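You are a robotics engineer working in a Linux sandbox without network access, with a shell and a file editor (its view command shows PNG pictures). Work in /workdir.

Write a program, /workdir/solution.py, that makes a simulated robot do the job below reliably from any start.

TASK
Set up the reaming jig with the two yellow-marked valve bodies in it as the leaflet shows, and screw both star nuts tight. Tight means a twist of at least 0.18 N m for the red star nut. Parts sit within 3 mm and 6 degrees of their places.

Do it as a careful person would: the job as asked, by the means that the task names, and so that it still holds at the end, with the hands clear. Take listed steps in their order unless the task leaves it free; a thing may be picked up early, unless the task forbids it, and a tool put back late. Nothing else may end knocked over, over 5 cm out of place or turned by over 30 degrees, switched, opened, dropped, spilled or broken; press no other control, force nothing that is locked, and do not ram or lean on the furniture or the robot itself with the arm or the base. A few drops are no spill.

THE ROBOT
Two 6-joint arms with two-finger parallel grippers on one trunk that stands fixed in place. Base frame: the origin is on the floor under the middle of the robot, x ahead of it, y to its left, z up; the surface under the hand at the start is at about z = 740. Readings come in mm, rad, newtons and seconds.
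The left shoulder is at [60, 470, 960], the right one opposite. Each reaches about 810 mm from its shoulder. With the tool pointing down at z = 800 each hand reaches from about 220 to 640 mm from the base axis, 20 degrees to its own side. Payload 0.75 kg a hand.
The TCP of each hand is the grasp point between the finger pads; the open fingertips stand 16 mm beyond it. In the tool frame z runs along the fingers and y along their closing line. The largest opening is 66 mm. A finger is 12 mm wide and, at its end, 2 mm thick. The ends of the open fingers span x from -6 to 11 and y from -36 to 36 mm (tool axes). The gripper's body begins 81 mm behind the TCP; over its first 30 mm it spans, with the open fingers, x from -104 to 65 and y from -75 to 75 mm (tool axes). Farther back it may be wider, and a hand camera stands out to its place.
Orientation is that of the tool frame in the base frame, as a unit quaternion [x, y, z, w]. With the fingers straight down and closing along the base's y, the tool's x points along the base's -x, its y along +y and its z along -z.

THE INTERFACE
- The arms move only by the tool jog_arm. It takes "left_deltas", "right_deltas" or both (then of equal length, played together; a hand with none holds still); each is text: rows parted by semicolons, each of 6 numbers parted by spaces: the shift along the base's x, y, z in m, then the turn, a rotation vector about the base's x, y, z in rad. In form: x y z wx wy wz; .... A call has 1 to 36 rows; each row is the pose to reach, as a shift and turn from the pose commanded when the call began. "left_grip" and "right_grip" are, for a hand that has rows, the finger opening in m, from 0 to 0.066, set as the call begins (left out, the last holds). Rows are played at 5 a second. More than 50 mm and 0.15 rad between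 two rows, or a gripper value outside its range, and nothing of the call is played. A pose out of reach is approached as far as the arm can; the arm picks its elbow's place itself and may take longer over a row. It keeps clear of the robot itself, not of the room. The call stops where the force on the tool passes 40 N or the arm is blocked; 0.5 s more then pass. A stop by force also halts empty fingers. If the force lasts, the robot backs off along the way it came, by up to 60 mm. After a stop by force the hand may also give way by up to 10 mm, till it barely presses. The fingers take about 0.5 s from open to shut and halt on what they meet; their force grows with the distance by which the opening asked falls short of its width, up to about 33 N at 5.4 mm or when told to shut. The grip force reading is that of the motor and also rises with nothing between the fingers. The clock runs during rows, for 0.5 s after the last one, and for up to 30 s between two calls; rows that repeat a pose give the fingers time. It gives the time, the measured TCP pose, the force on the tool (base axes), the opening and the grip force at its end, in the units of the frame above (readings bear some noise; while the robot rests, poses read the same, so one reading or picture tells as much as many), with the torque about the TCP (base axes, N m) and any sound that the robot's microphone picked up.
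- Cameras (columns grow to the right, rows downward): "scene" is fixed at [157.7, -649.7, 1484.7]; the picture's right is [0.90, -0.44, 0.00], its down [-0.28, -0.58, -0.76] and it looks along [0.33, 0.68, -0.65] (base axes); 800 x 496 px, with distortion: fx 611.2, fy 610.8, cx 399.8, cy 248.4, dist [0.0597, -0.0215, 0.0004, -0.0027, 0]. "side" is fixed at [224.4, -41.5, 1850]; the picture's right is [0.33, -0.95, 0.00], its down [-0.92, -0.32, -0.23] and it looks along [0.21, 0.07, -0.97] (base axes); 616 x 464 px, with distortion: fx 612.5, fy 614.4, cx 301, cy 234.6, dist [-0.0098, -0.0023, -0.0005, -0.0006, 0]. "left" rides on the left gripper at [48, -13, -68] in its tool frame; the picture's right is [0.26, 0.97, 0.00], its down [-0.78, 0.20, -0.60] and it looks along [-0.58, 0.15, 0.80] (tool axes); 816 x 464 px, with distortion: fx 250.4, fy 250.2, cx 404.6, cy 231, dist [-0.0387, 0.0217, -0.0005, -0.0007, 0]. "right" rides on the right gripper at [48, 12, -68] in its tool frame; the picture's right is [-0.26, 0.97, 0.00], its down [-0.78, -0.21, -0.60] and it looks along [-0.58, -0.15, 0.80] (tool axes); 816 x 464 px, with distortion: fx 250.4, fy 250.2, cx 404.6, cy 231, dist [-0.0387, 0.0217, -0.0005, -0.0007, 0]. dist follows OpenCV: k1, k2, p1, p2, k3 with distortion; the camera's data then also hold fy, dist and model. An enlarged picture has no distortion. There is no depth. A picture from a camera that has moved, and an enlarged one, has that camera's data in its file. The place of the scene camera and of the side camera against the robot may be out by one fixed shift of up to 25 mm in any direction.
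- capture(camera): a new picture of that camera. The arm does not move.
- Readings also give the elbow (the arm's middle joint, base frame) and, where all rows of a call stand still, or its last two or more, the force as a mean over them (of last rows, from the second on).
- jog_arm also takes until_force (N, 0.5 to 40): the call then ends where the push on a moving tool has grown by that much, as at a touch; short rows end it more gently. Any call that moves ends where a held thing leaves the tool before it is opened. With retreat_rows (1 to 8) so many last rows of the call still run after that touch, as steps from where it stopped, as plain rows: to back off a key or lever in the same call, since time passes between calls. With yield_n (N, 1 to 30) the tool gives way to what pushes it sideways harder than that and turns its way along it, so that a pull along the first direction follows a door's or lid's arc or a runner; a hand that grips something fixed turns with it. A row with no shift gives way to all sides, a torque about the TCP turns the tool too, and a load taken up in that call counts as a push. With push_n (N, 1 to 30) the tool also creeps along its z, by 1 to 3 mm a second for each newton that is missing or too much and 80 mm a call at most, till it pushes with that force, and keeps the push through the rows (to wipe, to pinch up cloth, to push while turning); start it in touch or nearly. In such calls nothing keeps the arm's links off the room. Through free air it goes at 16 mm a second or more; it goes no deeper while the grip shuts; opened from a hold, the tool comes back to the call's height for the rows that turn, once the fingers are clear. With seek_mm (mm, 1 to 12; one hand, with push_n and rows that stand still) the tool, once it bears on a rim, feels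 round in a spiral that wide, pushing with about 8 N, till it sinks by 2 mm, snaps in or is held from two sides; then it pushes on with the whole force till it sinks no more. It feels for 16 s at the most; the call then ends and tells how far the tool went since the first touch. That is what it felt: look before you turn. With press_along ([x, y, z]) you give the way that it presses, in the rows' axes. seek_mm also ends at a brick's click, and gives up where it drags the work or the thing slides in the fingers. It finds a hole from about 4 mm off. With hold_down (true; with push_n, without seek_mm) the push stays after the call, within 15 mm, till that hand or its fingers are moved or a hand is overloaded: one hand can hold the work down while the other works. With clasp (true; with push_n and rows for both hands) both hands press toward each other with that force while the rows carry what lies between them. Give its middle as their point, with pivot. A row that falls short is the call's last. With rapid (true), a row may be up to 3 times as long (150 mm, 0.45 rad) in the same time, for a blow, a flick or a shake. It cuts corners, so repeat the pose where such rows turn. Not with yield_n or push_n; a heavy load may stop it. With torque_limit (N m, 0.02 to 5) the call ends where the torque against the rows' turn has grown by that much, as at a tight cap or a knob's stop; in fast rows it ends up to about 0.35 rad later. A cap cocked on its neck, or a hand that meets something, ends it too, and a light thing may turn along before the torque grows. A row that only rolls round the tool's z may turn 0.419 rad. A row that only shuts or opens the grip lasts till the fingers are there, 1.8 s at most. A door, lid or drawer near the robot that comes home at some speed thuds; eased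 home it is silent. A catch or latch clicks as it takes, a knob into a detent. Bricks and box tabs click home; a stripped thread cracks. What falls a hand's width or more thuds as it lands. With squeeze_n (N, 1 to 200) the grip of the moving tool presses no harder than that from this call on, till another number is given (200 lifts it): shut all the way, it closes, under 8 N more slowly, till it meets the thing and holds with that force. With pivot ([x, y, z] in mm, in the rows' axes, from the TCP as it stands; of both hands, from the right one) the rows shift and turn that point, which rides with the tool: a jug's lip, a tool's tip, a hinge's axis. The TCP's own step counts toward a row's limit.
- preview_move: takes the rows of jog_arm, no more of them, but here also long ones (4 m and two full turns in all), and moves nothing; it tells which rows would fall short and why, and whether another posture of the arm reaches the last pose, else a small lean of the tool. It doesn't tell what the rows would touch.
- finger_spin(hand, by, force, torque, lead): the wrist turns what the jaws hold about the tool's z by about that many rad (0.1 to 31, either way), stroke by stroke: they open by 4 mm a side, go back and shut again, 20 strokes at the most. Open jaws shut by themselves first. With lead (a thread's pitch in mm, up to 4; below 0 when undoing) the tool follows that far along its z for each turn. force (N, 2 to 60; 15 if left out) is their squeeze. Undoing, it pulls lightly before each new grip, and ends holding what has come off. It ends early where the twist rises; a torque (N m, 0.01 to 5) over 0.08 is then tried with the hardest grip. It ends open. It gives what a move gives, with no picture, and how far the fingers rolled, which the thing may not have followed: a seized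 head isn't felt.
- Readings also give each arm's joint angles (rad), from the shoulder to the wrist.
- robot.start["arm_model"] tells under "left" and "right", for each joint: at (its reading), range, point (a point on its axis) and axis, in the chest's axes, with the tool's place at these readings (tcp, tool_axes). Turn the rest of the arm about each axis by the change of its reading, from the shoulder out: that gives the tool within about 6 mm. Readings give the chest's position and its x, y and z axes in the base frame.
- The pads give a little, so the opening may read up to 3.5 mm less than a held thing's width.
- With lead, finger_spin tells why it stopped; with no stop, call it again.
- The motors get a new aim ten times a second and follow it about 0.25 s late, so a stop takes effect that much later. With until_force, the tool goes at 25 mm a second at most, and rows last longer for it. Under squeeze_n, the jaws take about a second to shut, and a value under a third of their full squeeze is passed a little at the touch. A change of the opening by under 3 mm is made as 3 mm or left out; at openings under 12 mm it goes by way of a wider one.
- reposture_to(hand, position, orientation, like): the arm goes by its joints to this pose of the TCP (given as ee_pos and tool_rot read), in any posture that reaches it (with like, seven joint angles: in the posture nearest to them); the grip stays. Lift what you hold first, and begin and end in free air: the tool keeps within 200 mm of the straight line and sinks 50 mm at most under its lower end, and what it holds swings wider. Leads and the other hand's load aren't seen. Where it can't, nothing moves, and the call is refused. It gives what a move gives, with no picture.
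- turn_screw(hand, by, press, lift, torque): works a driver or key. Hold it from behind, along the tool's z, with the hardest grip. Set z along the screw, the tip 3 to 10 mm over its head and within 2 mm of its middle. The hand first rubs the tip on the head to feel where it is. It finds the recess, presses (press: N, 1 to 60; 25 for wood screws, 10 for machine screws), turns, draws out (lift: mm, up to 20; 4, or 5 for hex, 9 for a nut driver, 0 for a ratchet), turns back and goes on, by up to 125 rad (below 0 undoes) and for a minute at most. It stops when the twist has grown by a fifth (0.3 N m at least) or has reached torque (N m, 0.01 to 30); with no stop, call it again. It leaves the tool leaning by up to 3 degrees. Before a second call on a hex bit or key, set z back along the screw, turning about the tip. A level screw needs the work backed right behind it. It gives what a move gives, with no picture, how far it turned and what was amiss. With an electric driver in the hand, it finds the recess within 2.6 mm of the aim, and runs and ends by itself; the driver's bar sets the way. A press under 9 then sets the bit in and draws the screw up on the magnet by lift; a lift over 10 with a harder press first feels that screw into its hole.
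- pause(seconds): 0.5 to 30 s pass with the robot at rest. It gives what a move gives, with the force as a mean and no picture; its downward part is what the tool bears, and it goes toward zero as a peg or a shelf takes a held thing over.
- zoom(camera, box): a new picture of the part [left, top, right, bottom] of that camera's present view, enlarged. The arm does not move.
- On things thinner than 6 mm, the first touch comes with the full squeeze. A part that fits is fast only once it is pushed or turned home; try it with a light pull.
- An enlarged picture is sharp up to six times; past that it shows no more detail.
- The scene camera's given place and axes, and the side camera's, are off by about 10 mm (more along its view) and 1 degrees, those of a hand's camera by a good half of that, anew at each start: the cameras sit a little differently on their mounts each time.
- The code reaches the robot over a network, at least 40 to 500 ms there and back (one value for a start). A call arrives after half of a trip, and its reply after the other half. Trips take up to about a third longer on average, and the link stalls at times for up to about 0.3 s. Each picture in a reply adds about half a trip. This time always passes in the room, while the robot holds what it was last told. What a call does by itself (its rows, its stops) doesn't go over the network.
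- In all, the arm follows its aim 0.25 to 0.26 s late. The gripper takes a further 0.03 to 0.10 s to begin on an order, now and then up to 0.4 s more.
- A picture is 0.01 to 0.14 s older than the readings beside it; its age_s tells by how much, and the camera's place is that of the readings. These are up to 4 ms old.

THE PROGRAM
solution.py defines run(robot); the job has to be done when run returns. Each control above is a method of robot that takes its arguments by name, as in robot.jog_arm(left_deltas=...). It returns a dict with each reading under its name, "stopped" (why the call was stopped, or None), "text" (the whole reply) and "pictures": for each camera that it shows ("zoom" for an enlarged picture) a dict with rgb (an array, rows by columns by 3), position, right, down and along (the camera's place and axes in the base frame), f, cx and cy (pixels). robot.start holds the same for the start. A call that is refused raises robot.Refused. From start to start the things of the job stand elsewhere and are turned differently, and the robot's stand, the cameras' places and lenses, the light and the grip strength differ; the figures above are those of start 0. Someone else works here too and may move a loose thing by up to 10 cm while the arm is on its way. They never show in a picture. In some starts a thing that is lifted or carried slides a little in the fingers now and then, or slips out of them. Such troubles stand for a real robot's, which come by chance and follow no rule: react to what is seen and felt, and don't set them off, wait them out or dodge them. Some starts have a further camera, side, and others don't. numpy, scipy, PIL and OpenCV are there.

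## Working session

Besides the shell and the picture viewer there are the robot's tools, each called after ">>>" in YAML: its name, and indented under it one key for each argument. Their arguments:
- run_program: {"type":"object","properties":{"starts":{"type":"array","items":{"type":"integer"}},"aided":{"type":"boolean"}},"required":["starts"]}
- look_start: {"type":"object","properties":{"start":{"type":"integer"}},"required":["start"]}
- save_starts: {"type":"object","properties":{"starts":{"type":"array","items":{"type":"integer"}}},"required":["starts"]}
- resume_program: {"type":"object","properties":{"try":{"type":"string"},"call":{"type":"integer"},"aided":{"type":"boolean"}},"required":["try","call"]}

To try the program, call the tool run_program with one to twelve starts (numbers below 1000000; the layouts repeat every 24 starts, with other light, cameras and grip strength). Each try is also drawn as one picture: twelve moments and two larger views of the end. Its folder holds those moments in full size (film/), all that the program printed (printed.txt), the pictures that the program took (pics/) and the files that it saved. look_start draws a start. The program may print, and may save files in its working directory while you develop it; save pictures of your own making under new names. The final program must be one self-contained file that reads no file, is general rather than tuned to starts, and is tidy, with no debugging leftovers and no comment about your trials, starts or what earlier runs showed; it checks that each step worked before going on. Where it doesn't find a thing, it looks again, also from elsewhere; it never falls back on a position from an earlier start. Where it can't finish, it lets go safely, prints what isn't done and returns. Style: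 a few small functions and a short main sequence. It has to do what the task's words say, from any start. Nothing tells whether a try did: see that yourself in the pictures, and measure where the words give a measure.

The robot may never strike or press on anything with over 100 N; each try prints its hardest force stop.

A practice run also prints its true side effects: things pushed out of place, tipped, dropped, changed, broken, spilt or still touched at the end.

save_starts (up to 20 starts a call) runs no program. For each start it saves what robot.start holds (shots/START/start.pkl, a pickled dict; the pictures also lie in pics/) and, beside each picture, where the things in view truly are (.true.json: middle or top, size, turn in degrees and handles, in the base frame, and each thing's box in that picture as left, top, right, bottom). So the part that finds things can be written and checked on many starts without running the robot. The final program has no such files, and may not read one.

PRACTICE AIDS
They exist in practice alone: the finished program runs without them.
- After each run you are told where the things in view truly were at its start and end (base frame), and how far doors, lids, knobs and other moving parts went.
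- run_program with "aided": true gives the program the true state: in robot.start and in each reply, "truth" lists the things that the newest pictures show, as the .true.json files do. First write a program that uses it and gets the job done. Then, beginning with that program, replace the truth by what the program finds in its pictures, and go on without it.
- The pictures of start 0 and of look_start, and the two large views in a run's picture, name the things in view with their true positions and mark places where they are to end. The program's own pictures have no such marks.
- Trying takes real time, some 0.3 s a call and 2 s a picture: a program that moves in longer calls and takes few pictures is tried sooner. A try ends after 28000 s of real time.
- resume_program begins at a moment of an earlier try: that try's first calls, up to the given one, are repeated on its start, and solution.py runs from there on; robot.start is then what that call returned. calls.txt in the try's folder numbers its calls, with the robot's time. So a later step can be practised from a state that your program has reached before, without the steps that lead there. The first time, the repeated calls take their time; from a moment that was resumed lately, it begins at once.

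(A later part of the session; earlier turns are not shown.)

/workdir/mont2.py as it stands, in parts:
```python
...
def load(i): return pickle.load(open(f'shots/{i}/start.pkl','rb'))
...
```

View /workdir/view/a.png

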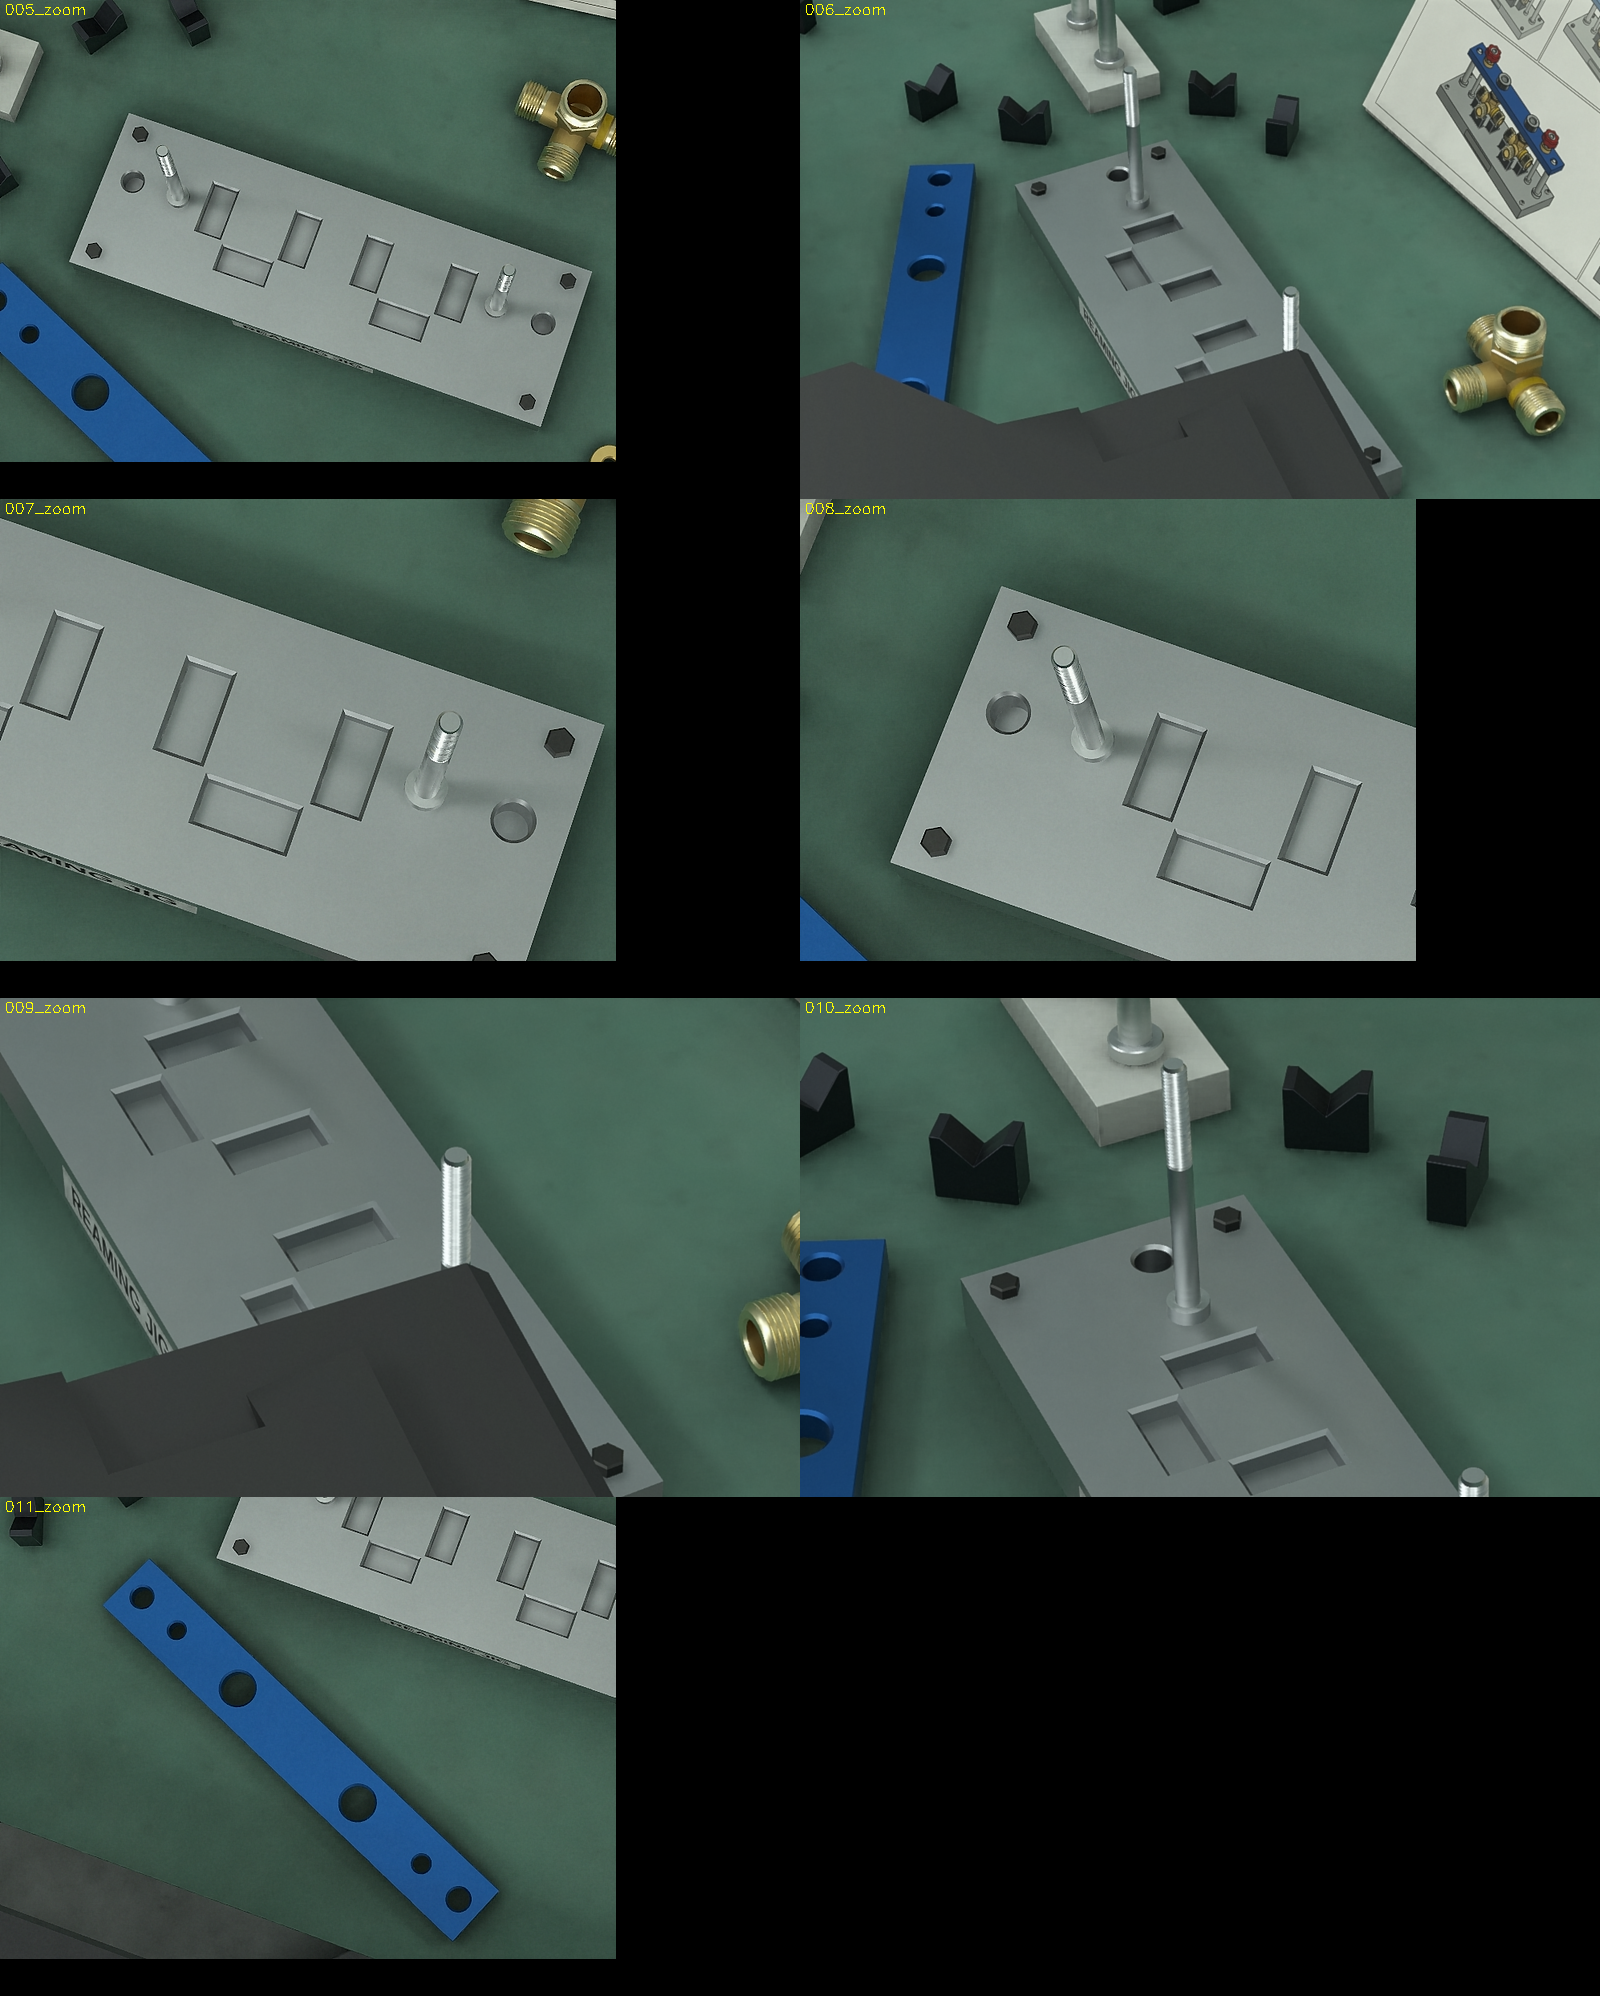

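View /workdir/view/b.png

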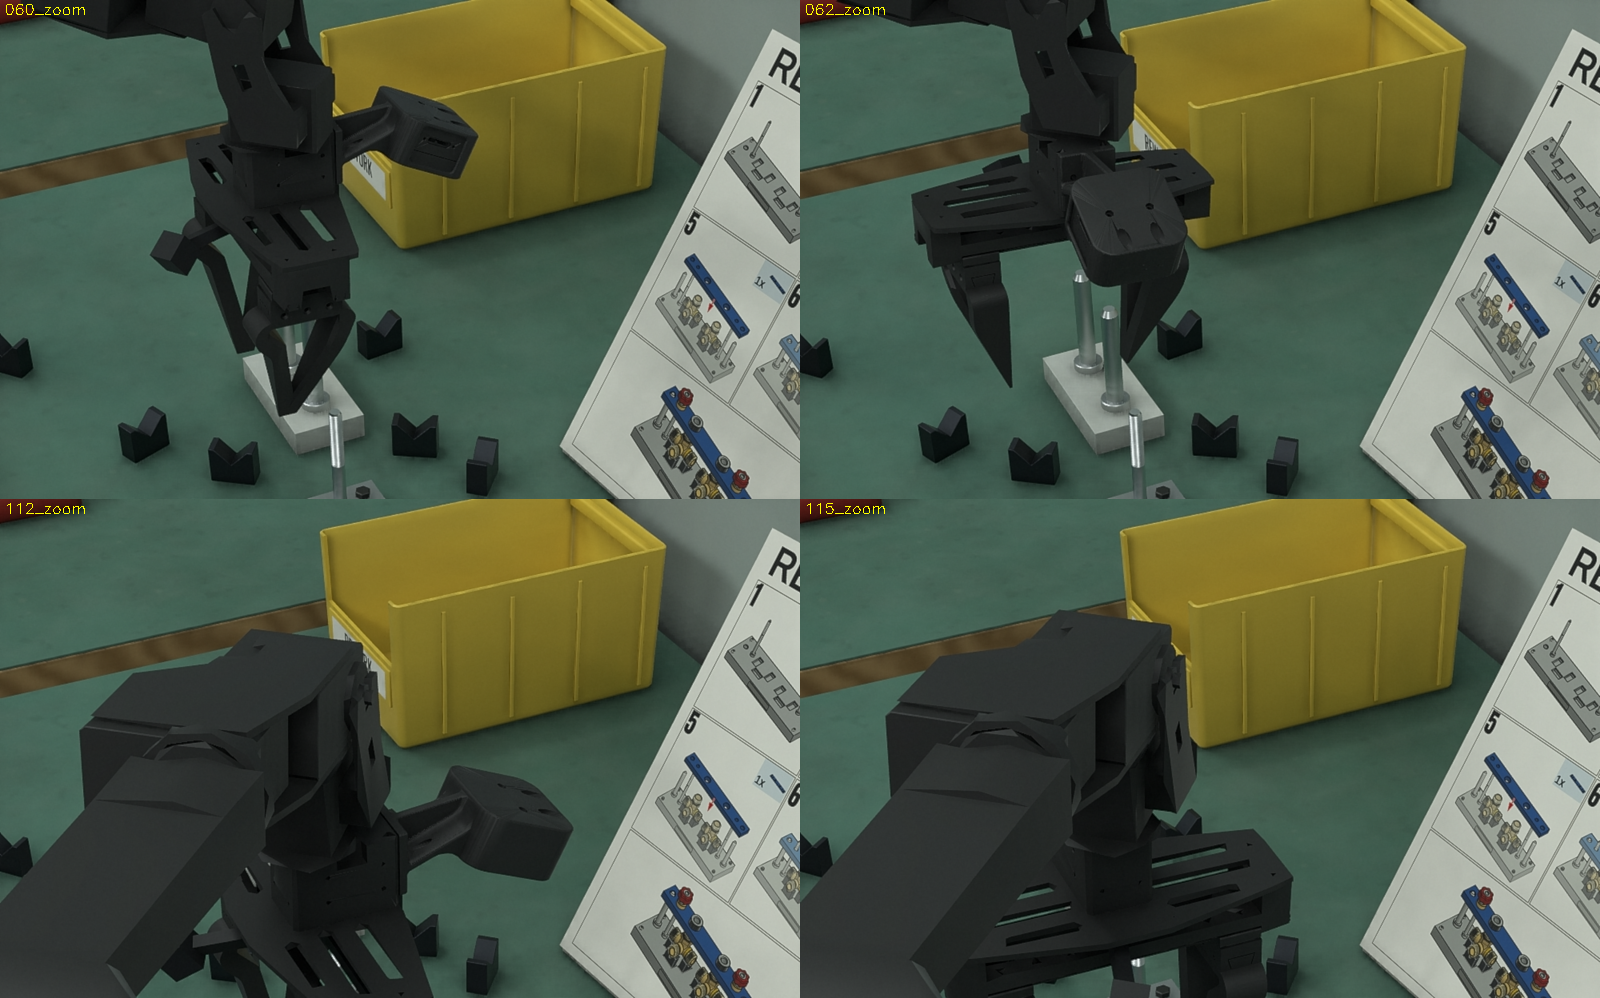

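View /workdir/view/c.png

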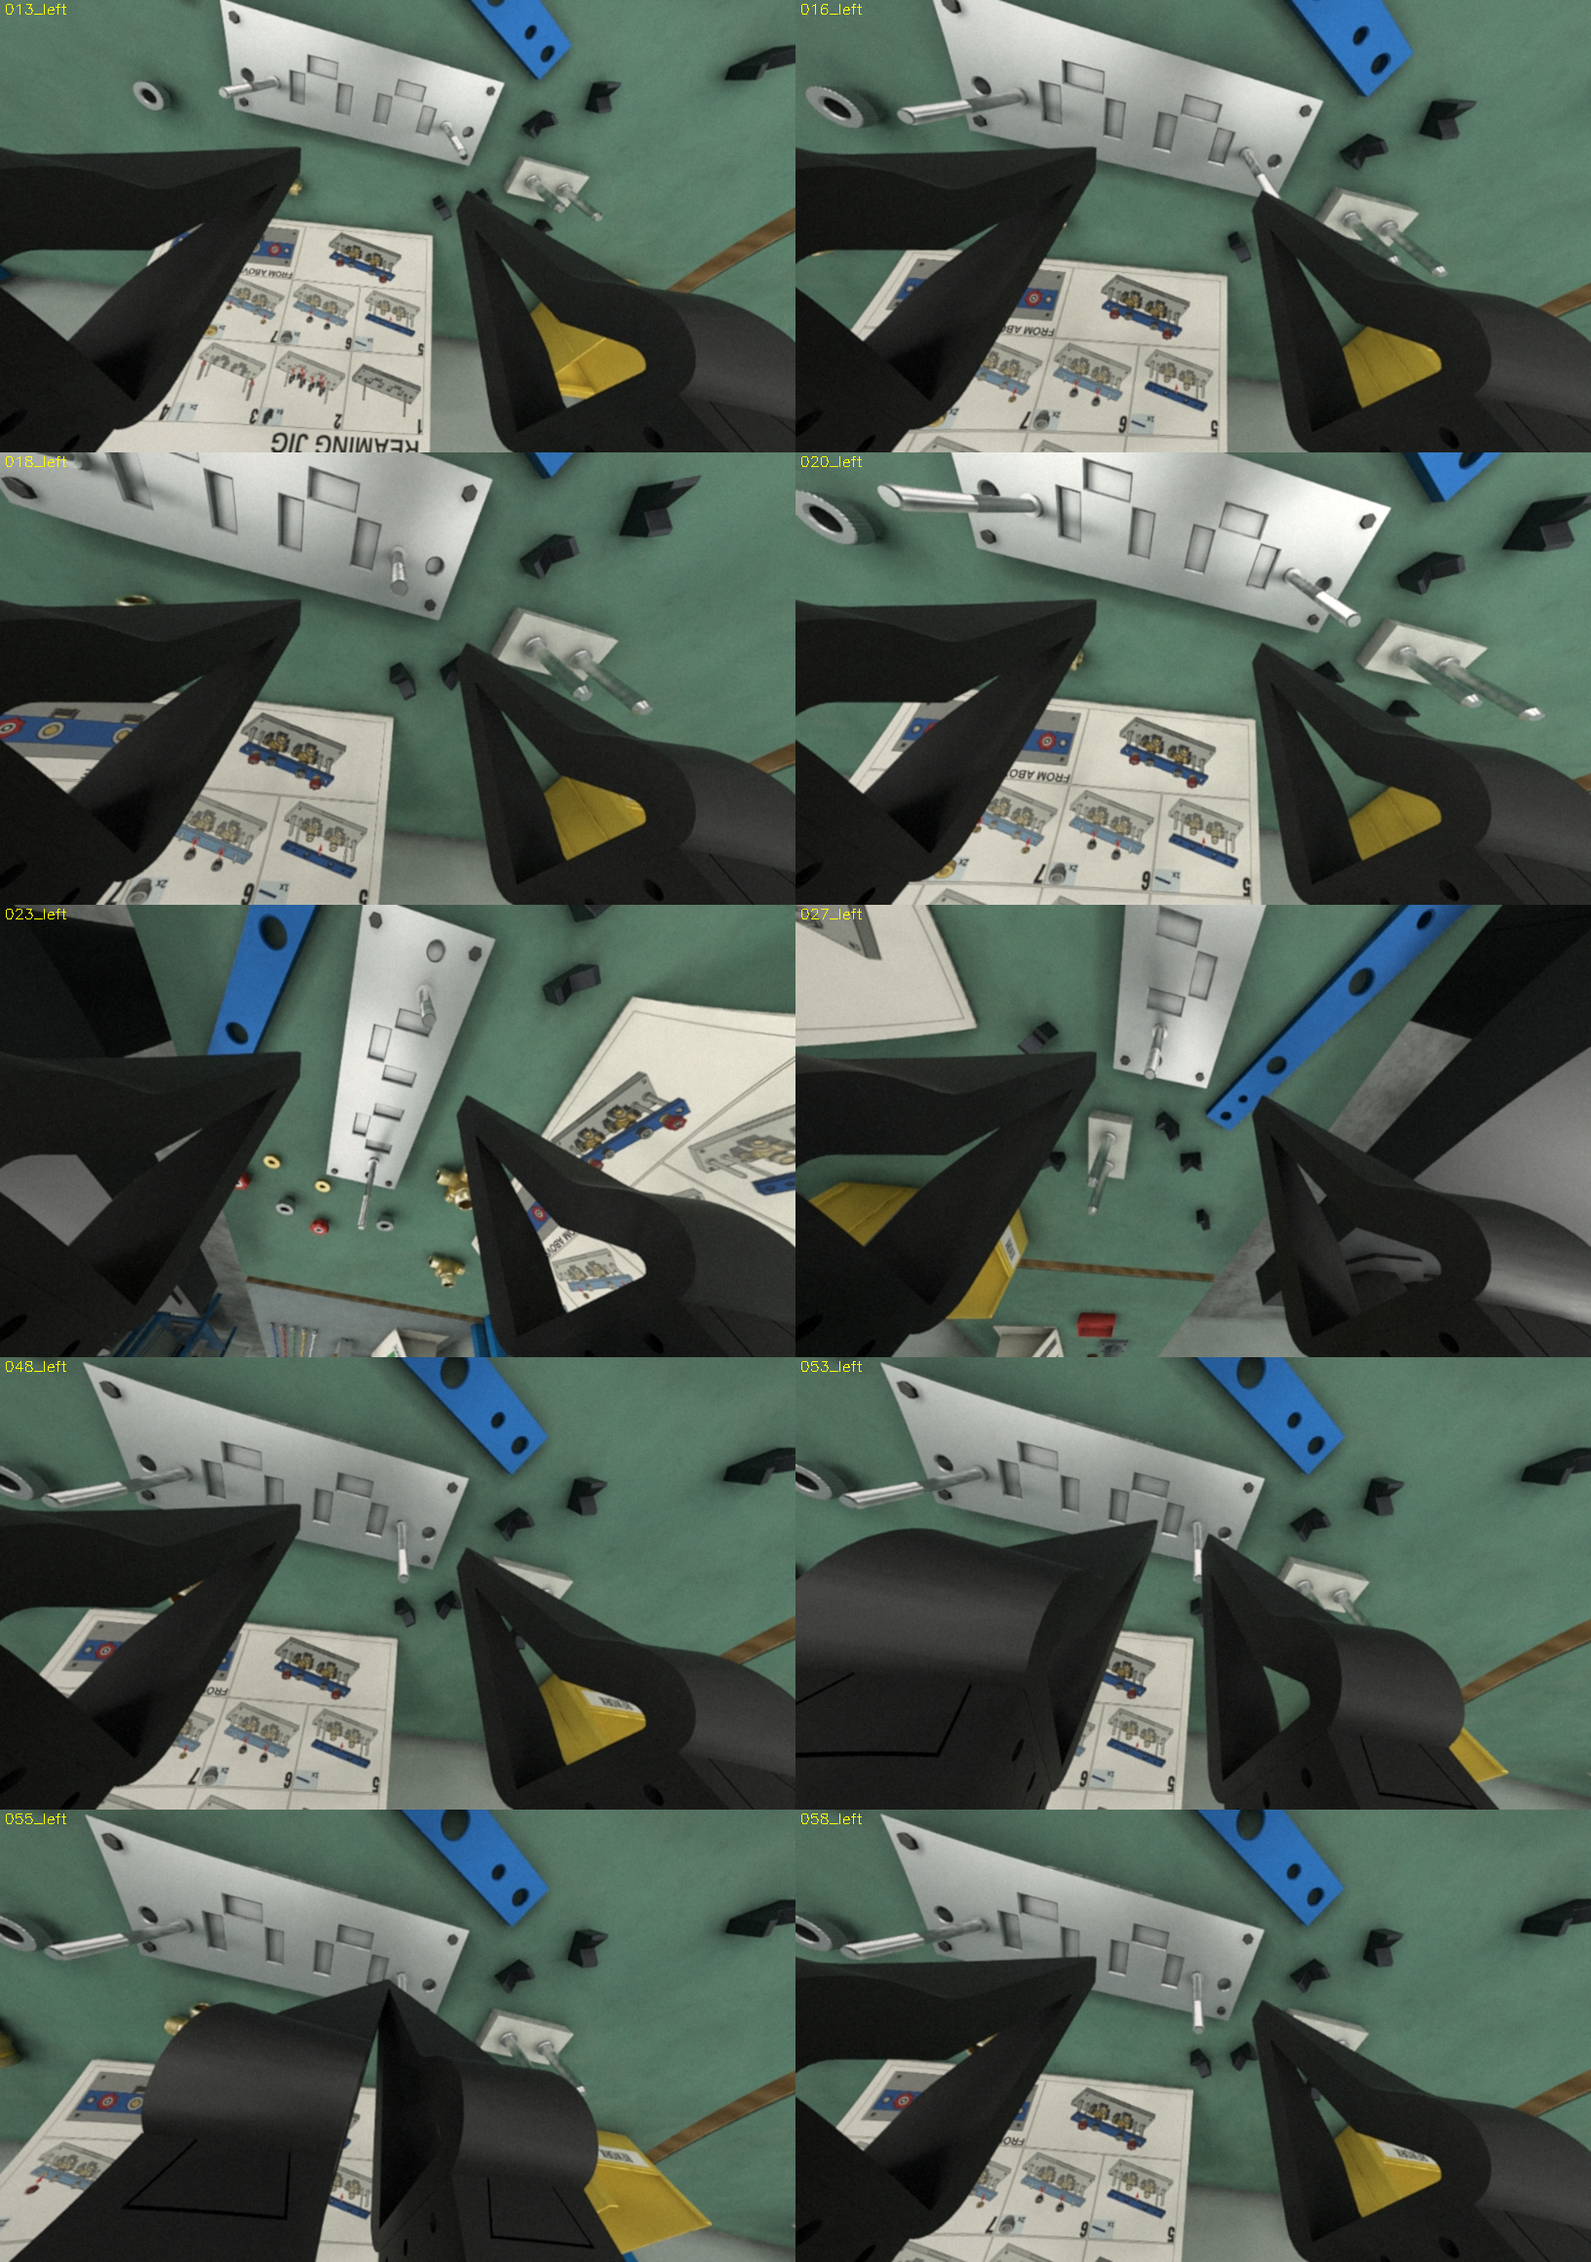

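```bash
cd /workdir; cat > meas1.py <<'E'
import pickle,cv2,numpy as np
from scipy.optimize import least_squares
from scipy.spatial.transform import Rotation as Rot
L=pickle.load(open('runs/005_start0/log.pkl','rb'))
pics=[l for l in L['log'] if l['kind']=='pic']
def back(p,uv,z):
    uv=np.atleast_2d(uv).astype(float)
    d=p['along']+np.outer((uv[:,0]-p['cx'])/p['f'],p['right'])+np.outer((uv[:,1]-p['cy'])/p['f'],p['down'])
    return p['position']+d*((z-p['position'][2])/d[:,2])[:,None]
p=pics[2]['pic']; 
C=back(p,[[128.5,113],[592,271.5],[541,426.5],[69,262]],760); print(C, np.linalg.norm(C-np.roll(C,1,0),axis=1))
q=pics[8]['pic']
B=back(q,[[150,1559-1497],[499,1891-1497],[453,1941-1497],[103,1605-1497]],752); print(B,np.linalg.norm(B-np.roll(B,1,0),axis=1),B.mean(0))
H=back(q,[[142,1597-1497],[177,1630-1497],[238,1688-1497],[357.5,1802.5-1497],[421.5,1864-1497],[458.5,1899-1497]],752); print(np.linalg.norm(H-B.mean(0),axis=1))
def rect(p,uv,w,h,name,s=5,m=10):
    dst=np.float32([[m,m],[w+m,m],[w+m,h+m],[m,h+m]])*s
    M=cv2.getPerspectiveTransform(np.float32(uv),dst)
    im=cv2.warpPerspective(p['rgb'][:,:,::-1],M,(int((w+2*m)*s),int((h+2*m)*s)),flags=cv2.INTER_CUBIC)
    for x in range(-150,151,10):
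        u=int((x+w/2+m)*s); cv2.line(im,(u,0),(u,15),(0,255,255),1)
        if x%20==0: cv2.putText(im,str(x),(u-12,30),0,0.4,(0,255,255),1)
    for y in range(-50,51,10):
        v=int((y+h/2+m)*s); cv2.line(im,(0,v),(15,v),(0,255,255),1); cv2.putText(im,str(-y),(18,v+4),0,0.4,(0,255,255),1)
    return im
a=rect(p,[[128.5,113],[592,271.5],[541,426.5],[69,262]],300,100,'j')
cv2.imwrite('view/a.png',a)
E
python3 meas1.py
```

```text
[[500.40746121 201.525002   760.        ]
 [497.92291839 -99.68417136 760.        ]
 [397.87359953 -99.11808526 760.        ]
 [400.10751482 202.40865545 760.        ]] [100.30383886 301.21942014 100.05092032 301.53501578]
[[387.76686254 242.40835171 752.        ]
 [268.41141268 -24.67140408 752.        ]
 [232.52809057  -8.64012262 752.        ]
 [351.7371975  258.92577617 752.        ]] [ 39.63536392 292.53601379  39.30158764 292.9203328 ] [310.11089082 117.00565029 752.        ]
[132.77651439 102.66376282  50.56600701  49.70164106 102.32047224
 132.16244772]
```

View /workdir/view/a.png

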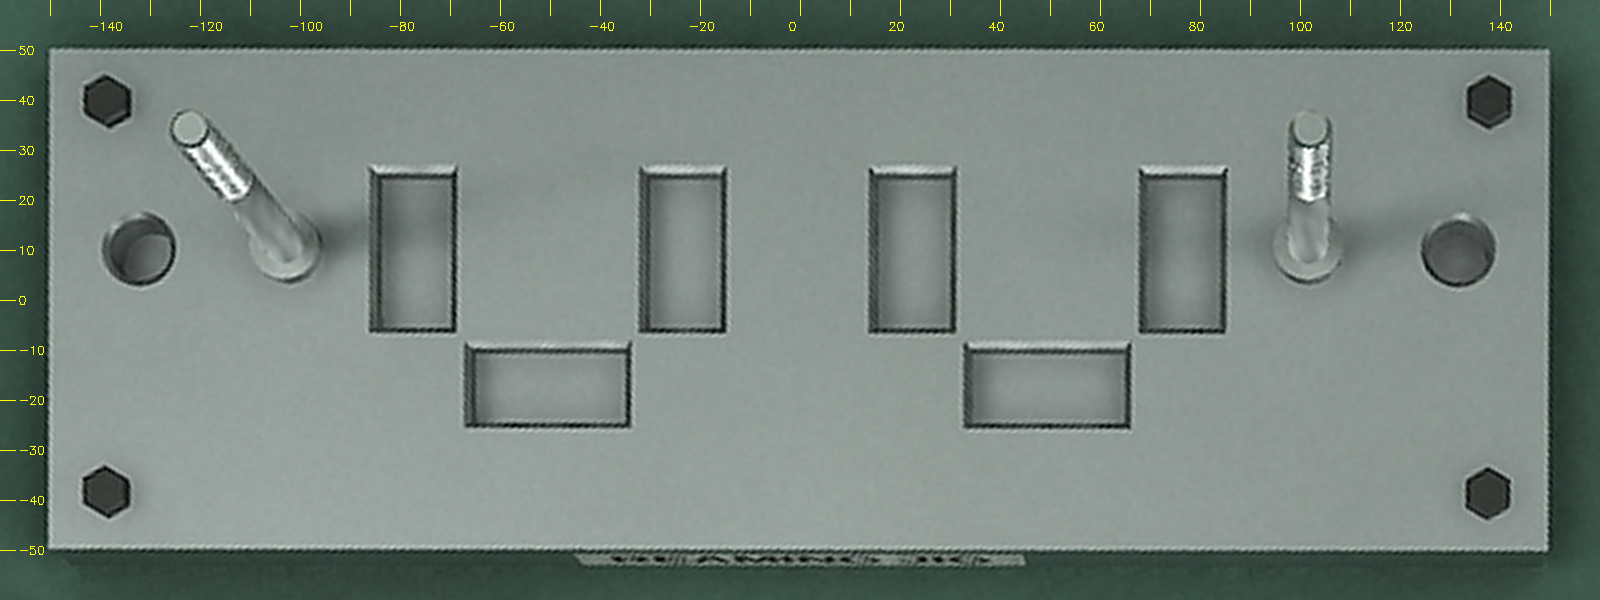

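```bash
cd /workdir; cat > vis.py <<'E'
import numpy as np, cv2
from scipy.spatial import ConvexHull
from scipy.spatial.transform import Rotation

def pose(p=(0,0,0), R=np.eye(3)):
    T=np.eye(4); T[:3,:3]=R; T[:3,3]=p; return T
def rot(*v): return Rotation.from_rotvec(v).as_matrix()
def flat(x,y,z=0.,yaw=0.): return pose((x,y,z),rot(0,0,yaw))
def twist(d): return pose(d[:3],rot(*d[3:]))
def untwist(T): return np.r_[T[:3,3],Rotation.from_matrix(T[:3,:3]).as_rotvec()]
def apply(T,P): return np.asarray(P,float)@T[:3,:3].T+T[:3,3]
inv=np.linalg.inv
def unit(v): return v/np.maximum(np.linalg.norm(v,axis=-1,keepdims=True),1e-9)

class View:
    def __init__(s,pic):
        s.rgb=pic['rgb']; s.h,s.w=s.rgb.shape[:2]
        s.f=np.array([pic['f'],pic.get('fy',pic['f'])]); s.c=np.array([pic['cx'],pic['cy']])
        s.dist=np.array(pic.get('dist',np.zeros(5)),float)
        R=np.c_[pic['right'],pic['down'],pic['along']]
        s.told=pose(pic['position'],Rotation.from_matrix(R).as_matrix())
        s.img=cv2.GaussianBlur(np.sqrt(s.rgb.astype(np.float32)+8)*16,(0,0),0.6)
    def px(s,P):
        z=np.maximum(P[...,2],1.); x,y=P[...,0]/z,P[...,1]/z
        k1,k2,p1,p2,_=s.dist; r=np.minimum(x*x+y*y,5.); g=1+k1*r+k2*r*r
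        return np.stack([x*g+2*p1*x*y+p2*(r+2*x*x),y*g+p1*(r+2*y*y)+2*p2*x*y],-1)*s.f+s.c
    def rays(s,uv):
        K=np.array([[s.f[0],0,s.c[0]],[0,s.f[1],s.c[1]],[0,0,1]])
        xy=cv2.undistortPointsIter(np.array(uv,float).reshape(-1,1,2),K,s.dist,None,None,(3,40,1e-7))[:,0]
        return np.c_[xy,np.ones(len(xy))]
    def inside(s,uv,m=2): return (uv[...,0]>m)&(uv[...,0]<s.w-1-m)&(uv[...,1]>m)&(uv[...,1]<s.h-1-m)

def ring(r,z,n=24,at=(0,0)):
    a=np.arange(n)*2*np.pi/n
    return np.c_[at[0]+r*np.cos(a),at[1]+r*np.sin(a),np.full(n,float(z))]
def rectangle(w,d,z,at=(0,0)):
    return np.array([[at[0]+a*w/2,at[1]+b*d/2,z] for a,b in((-1,-1),(1,-1),(1,1),(-1,1))],float)

class Shape:
    def __init__(s): s.P=np.zeros((0,3)); s.D=np.zeros((0,3)); s.tag=[]; s.limbs=[]; s.solids=[]
    def line(s,a,b,step=2.,tag=''):
        a,b=np.array(a,float),np.array(b,float); n=max(1,round(np.linalg.norm(b-a)/step))
        s.P=np.r_[s.P,a+np.outer((np.arange(n)+.5)/n,b-a)]; s.D=np.r_[s.D,np.tile(unit(b-a),(n,1))]; s.tag+=[tag]*n
        return s
    def loop(s,C,step=2.,tag=''):
        for a,b in zip(C,np.roll(C,-1,0)): s.line(a,b,step,tag)
        return s
    def circle(s,r,z,at=(0,0),T=np.eye(4),step=1.5,tag=''):
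        n=max(12,int(2*np.pi*r/step)); C=apply(T,ring(r,z,n,at))
        s.P=np.r_[s.P,C]; s.D=np.r_[s.D,unit(np.roll(C,-1,0)-np.roll(C,1,0))]; s.tag+=[tag]*n
        return s
    def solid(s,pts):
        s.solids.append((np.array(pts,float),np.unique(ConvexHull(pts).equations.round(5),axis=0))); return s
    def prism(s,C,h,step=2.,tag=''):
        top=C+h; s.loop(C,step,tag+'b').loop(top,step,tag+'t').solid(np.r_[C,top])
        for a,b in zip(C,top): s.line(a,b,step,tag+'v')
        return s
    def round(s,r,z0,z1,at=(0,0),T=np.eye(4),rims=(0,1),r1=None,tag=''):
        r1=r if r1 is None else r1
        for k in rims: s.circle((r,r1)[k],(z0,z1)[k],at,T,tag=tag+'bt'[k])
        s.limbs.append((T@flat(*at),r,r1,z0,z1,tag+'l'))
        return s.solid(apply(T,np.r_[ring(r,z0,24,at),ring(r1,z1,24,at)]))
    def edges(s,eye):
        P,D,tag=[s.P],[s.D],list(s.tag)
        for T,r0,r1,z0,z1,t in s.limbs:
            e=apply(inv(T),eye); d=np.hypot(*e[:2]); r=r0+(r1-r0)*(e[2]-z0)/(z1-z0)
            if abs(r)>=d or z1-z0<1.5: continue
            k=(np.arange(int((z1-z0)/1.5))+.5)[:,None]/int((z1-z0)/1.5)
            for a in np.arctan2(e[1],e[0])+np.array([-1,1])*np.arccos(r/d):
                A,B=apply(T,[[r0*np.cos(a),r0*np.sin(a),z0],[r1*np.cos(a),r1*np.sin(a),z1]])
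                P.append(A+k*(B-A)); D.append(np.tile(unit(B-A),(len(k),1))); tag+=[t]*len(k)
        return np.concatenate(P),np.concatenate(D),np.array(tag)
    def hides(s,eye,P,margin):
        out=np.zeros(len(P),bool)
        for _,E in s.solids:
            a=-(E[:,:3]@eye+E[:,3]-margin); b=(P-eye)@E[:,:3].T
            t=a/np.where(np.abs(b)<1e-9,1e-9,b)
            out|=np.maximum(np.where(b<0,t,0).max(1),0)<np.minimum(np.where(b>=0,t,1).min(1),1)
        return out

def visible(view,shape,T,others=(),mask=None):
    eye=inv(T)[:3,3]; P,D,tag=shape.edges(eye); C=apply(T,P); uv=view.px(C)
    ok=(C[:,2]>10)&view.inside(uv)
    if mask is not None:
        i=np.clip(uv,0,[view.w-1,view.h-1]).astype(int); ok&=~mask[i[:,1],i[:,0]]
    ok[ok]=~shape.hides(eye,P[ok],-.15)
    for o,To in others:
        To=inv(To); ok[ok]=~o.hides(To[:3,3],apply(To,C[ok]),1.)
    return P[ok],D[ok],tag[ok]

def search(view,T,P,D,reach,img=None,signed=False):
    C=apply(T,P); uv=view.px(C); t=view.px(apply(T,P+.2*D))-uv; dens=np.linalg.norm(t,axis=1)*10; t=unit(t); n=np.c_[-t[:,1],t[:,0]]
    G=np.stack([((view.px(C+.1*T[:3,k])-uv)*n).sum(1)*10 for k in range(3)],1)
    J=np.c_[G,np.cross(P,G)]
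    s=np.arange(-reach-1,reach+1.01,.5)
    prof=0
    for k in(-1,0,1):
        m=(uv[:,None]+s[None,:,None]*n[:,None]+k*t[:,None]).astype(np.float32)
        prof=prof+cv2.remap(view.img if img is None else img,m,None,cv2.INTER_LINEAR,borderMode=cv2.BORDER_REPLICATE)/3
    g=prof[:,2:]-prof[:,:-2]
    e=np.sqrt((g*g).mean(2)) if g.ndim==3 else np.maximum(g,0) if signed else np.abs(g)
    a,b,c=e[:,:-2],e[:,1:-1],e[:,2:]
    peak=(b>a)&(b>=c)
    off=s[2:-2]+.25*(a-c)/np.minimum(a-2*b+c,-1e-6)*peak
    return J,off,b*peak,np.minimum(dens/2,1),uv,n

def fit(view,shape,T,sigma,reaches,others=(),mask=None,img=None,signed=False,floor=4.):
    T0=T; W=np.diag(1/np.array(sigma,float)**2) if np.ndim(sigma)==1 else inv(sigma)
    for reach in reaches:
        P,D,tag=visible(view,shape,T,others,mask)
        if len(P)<6: return T,0.,W,None
        J,off,e,dens,uv,n=search(view,T,P,D,reach,img,signed)
        q=e**2/(e**2+(2.5*floor)**2)*np.sqrt(e/np.maximum(e.max(1,keepdims=True),1e-6))*(e>floor*.6)
        d0=untwist(inv(T0)@T); d=np.zeros(6)
        for sg in np.geomspace(max(reach/2,.7),max(reach/6,.6),6):
            for _ in range(2):
                k=q*np.exp(-.5*((off-(J@d)[:,None])/sg)**2); tot=k.sum(1)+1e-9
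                w=dens*tot/(tot+.15)/(sg*1.5)**2
                H=(J.T*w)@J+W
                d=np.linalg.solve(H,(J.T*w)@((k*off).sum(1)/tot)-W@d0)
        T=T@twist(d)
    res=(k*off).sum(1)/tot-J@d
    return T,float((dens*(tot>.15)).sum()/dens.sum()),H,dict(res=res,w=tot/(tot+.15),tag=tag,uv=uv+n*(J@d)[:,None],n=n,P=P,D=D,J=J)

def draw(view,shape,T,im=None,k=2,others=(),mask=None,col=(0,0,255)):
    if im is None: im=cv2.resize(view.rgb[:,:,::-1],None,fx=k,fy=k,interpolation=cv2.INTER_CUBIC)
    P,D,_=visible(view,shape,T,others,mask)
    for u in (view.px(apply(T,P))+.5)*k-.5: cv2.circle(im,(int(u[0]*16),int(u[1]*16)),10,col,-1,cv2.LINE_AA,4)
    return im

POCKETS=[(-77,10,90),(-23,10,90),(23,10,90),(77,10,90),(-50,-17,0),(50,-17,0)]
def make_jig(stud=97.):
    s=Shape().prism(rectangle(300,100,-20),np.array([0,0,20.]),3,'plate')
    for x,y,a in POCKETS: s.loop(rectangle(*((17.6,33.6) if a else (33.6,17.6)),0,(x,y)),tag='pocket')
    for x in(-1,1):
        s.circle(7.5,0,(132*x,10),tag='hole').round(4,4,stud-1,(102*x,10),rims=(1,),tag='stud').round(7,0,4,(102*x,10),tag='foot')
        for y in(-1,1): s.prism(ring(5.4,0,6)[:,[1,0,2]]+[138*x,39*y,0],np.array([0,0,3.]),tag='bolt')
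    return s
def make_plate():
    return Shape().loop(rectangle(300,100,0),4)
def greenness(rgb):
    f=np.log(cv2.GaussianBlur(rgb.astype(np.float32),(0,0),1.)+10)
    return (f[...,1]-f[...,0])*200
E
cat > meas2.py <<'E'
import pickle,sys
from vis import *
run=sys.argv[1]
L=pickle.load(open(f'runs/{run}/log.pkl','rb'))
pics=[l for l in L['log'] if l['kind']=='pic']
jig=make_jig(); plate=make_plate()
TJ=flat(460,48,760,np.radians(-90))
out=[];ims=[]
for l in pics:
    if l['tag']!='calib': continue
    v=View(l['pic']); T=inv(v.told)@TJ
    mask=cv2.dilate(cv2.morphologyEx((v.rgb.max(2)<60).astype(np.uint8),cv2.MORPH_OPEN,np.ones((9,9),np.uint8)),np.ones((7,7),np.uint8))>0
    g=v.rgb.astype(np.float32); G=np.clip(90-greenness(v.rgb),0,90)*np.clip(g.mean(2)/90,0,1)
    best=None
    for dx in(0,-12,12):
      for dy in(0,-12,12):
        T1,sc,H,_=fit(v,plate,T@flat(dx,dy),[20,20,10,.07,.07,.07],[40,20,10],mask=mask,img=G,signed=False,floor=3)
        T1,sc,H,info=fit(v,jig,T1,[20,20,10,.07,.07,.07],[8,4,2],mask=mask)
        if best is None or sc>best[1]: best=(T1,sc,H,info)
        if best[1]>.7: break
      if best[1]>.7: break
    T1,sc,H,info=best
    E=inv(v.told)@TJ@inv(T1)
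    print(l['cam'],np.round(l['r'][l['cam']+'_ee_pos']),'sc %.2f'%sc,len(info['res']),'rms %.2f'%np.sqrt(np.average(info['res']**2,weights=info['w'])),np.round(E[:3,3],1),np.round(np.degrees(untwist(E)[3:]),2),np.round(np.sqrt(np.diag(inv(H)))*[1,1,1,57,57,57],2))
    out.append(dict(cam=l['cam'],r=l['r'],told=v.told,T=T1,sc=sc,H=H))
    ims.append(draw(v,jig,T1,k=1,mask=mask)[:300])
pickle.dump(out,open(f'runs/{run}/cal.pkl','wb'))
cv2.imwrite('view/a.png',np.vstack([np.hstack(ims[j:j+2]) for j in range(0,12,2)]))
E
time python3 meas2.py 005_start0
```

```text
left [ 459.   83. 1000.] sc 0.89 1134 rms 0.46 [ 7.3  7.  -3. ] [ 1.75 -1.88  0.26] [0.07 0.05 0.18 0.08 0.09 0.03]
left [456.  87. 916.] sc 0.81 1109 rms 0.43 [ 6.7  6.3 -3.1] [ 1.79 -1.48 -0.54] [0.06 0.03 0.11 0.05 0.06 0.02]
left [490. 149. 888.] sc 0.80 755 rms 0.43 [ 5.5  5.8 -3.7] [ 1.59 -1.27 -0.83] [0.05 0.04 0.1  0.1  0.05 0.02]
left [490.  67. 900.] sc 0.88 1006 rms 0.43 [ 6.1  7.9 -2.8] [ 1.95 -1.62 -0.08] [0.06 0.03 0.09 0.04 0.05 0.02]
left [458. 129. 921.] sc 0.86 1110 rms 0.45 [ 6.3  4.1 -2. ] [-1.34 -1.72 -1.02] [0.06 0.05 0.15 0.08 0.07 0.03]
left [458. 131. 928.] sc 0.89 542 rms 0.40 [ 3.8  4.9 -3.9] [1.19 1.32 1.34] [0.07 0.12 0.3  0.09 0.14 0.08]
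left [457. 129. 921.] sc 0.86 742 rms 0.45 [ 5.5  4.5 -3.2] [ 0.11 -1.93 -1.22] [0.06 0.07 0.18 0.13 0.07 0.04]
left [458. 131. 924.] sc 0.85 573 rms 0.43 [ 5.1  5.4 -4. ] [2.01 0.04 0.28] [0.06 0.11 0.27 0.12 0.14 0.07]
left [458. 129. 932.] sc 0.91 738 rms 0.44 [ 4.6  4.  -1.9] [-2.09 -0.3   0.22] [0.06 0.07 0.2  0.1  0.07 0.04]
left [428. 131. 930.] sc 0.88 1036 rms 0.41 [ 6.1  3.9 -2.9] [-1.83  0.62  0.83] [0.06 0.03 0.13 0.05 0.06 0.02]
left [390. 129. 954.] sc 0.74 949 rms 0.41 [ 3.3  8.7 -3.3] [ 2.46 -0.74 -0.53] [0.08 0.09 0.21 0.18 0.09 0.05]
left [518. 128. 959.] sc 0.90 647 rms 0.40 [ 6.   8.1 -2.3] [ 1.94 -1.79  0.16] [0.07 0.05 0.18 0.09 0.09 0.03]
left [428. 129. 921.] sc 0.74 1187 rms 0.45 [ 4.2  6.9 -3.4] [ 1.95 -0.97 -0.68] [0.06 0.05 0.13 0.06 0.05 0.03]
right [ 420.  -54. 1013.] sc 0.78 1239 rms 0.50 [6.2 8.7 1.9] [0.44 0.57 1.09] [0.08 0.06 0.24 0.09 0.1  0.03]
right [419. -55. 928.] sc 0.80 1031 rms 0.37 [2.3 5.5 3.3] [0.   1.03 1.51] [0.06 0.05 0.14 0.08 0.05 0.03]
right [436. -22. 922.] sc 0.83 1122 rms 0.45 [3.8 7.5 3. ] [0.29 0.87 1.36] [0.05 0.04 0.11 0.05 0.05 0.03]
right [ 437. -141.  913.] sc 0.77 672 rms 0.40 [ 3.9 10.   3.4] [0.94 0.53 1.3 ] [0.1  0.06 0.17 0.18 0.08 0.03]
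right [406. -82. 954.] sc 0.85 399 rms 0.38 [2.  9.4 5.9] [1.02 0.53 1.15] [0.09 0.27 0.5  0.13 0.08 0.13]
right [405. -81. 954.] sc 0.88 1281 rms 0.51 [ 4.6 10.7  0.6] [0.08 0.73 1.44] [0.09 0.08 0.22 0.12 0.09 0.04]
right [406. -80. 949.] sc 0.79 874 rms 0.48 [-2.3 19.7  3.1] [2.4  1.87 2.4 ] [0.1  0.11 0.27 0.18 0.1  0.06]
right [407. -83. 944.] sc 0.90 546 rms 0.42 [ 8.8 14.   4.8] [ 1.93 -0.52  0.44] [0.06 0.15 0.27 0.2  0.09 0.08]
right [408. -82. 955.] sc 0.84 718 rms 0.48 [5.5 8.1 2.3] [-0.39  0.23  0.99] [0.08 0.09 0.27 0.11 0.11 0.05]
right [377. -82. 951.] sc 0.86 575 rms 0.30 [6.4 8.1 3.9] [-0.1  -0.23  0.58] [0.13 0.04 0.28 0.17 0.11 0.03]
right [339. -80. 974.] sc 0.87 658 rms 0.39 [1.9 5.7 4. ] [0.21 1.13 1.5 ] [0.1  0.16 0.31 0.21 0.1  0.07]
right [468. -82. 983.] sc 0.87 937 rms 0.33 [4.  7.5 3.4] [0.28 0.87 1.22] [0.07 0.05 0.2  0.08 0.07 0.02]
right [371. -80. 942.] sc 0.82 710 rms 0.38 [1.6 5.4 4.1] [0.13 1.17 1.57] [0.08 0.1  0.22 0.17 0.07 0.05]
real	0m4.073s
user	0m3.540s
sys	0m0.331s
```

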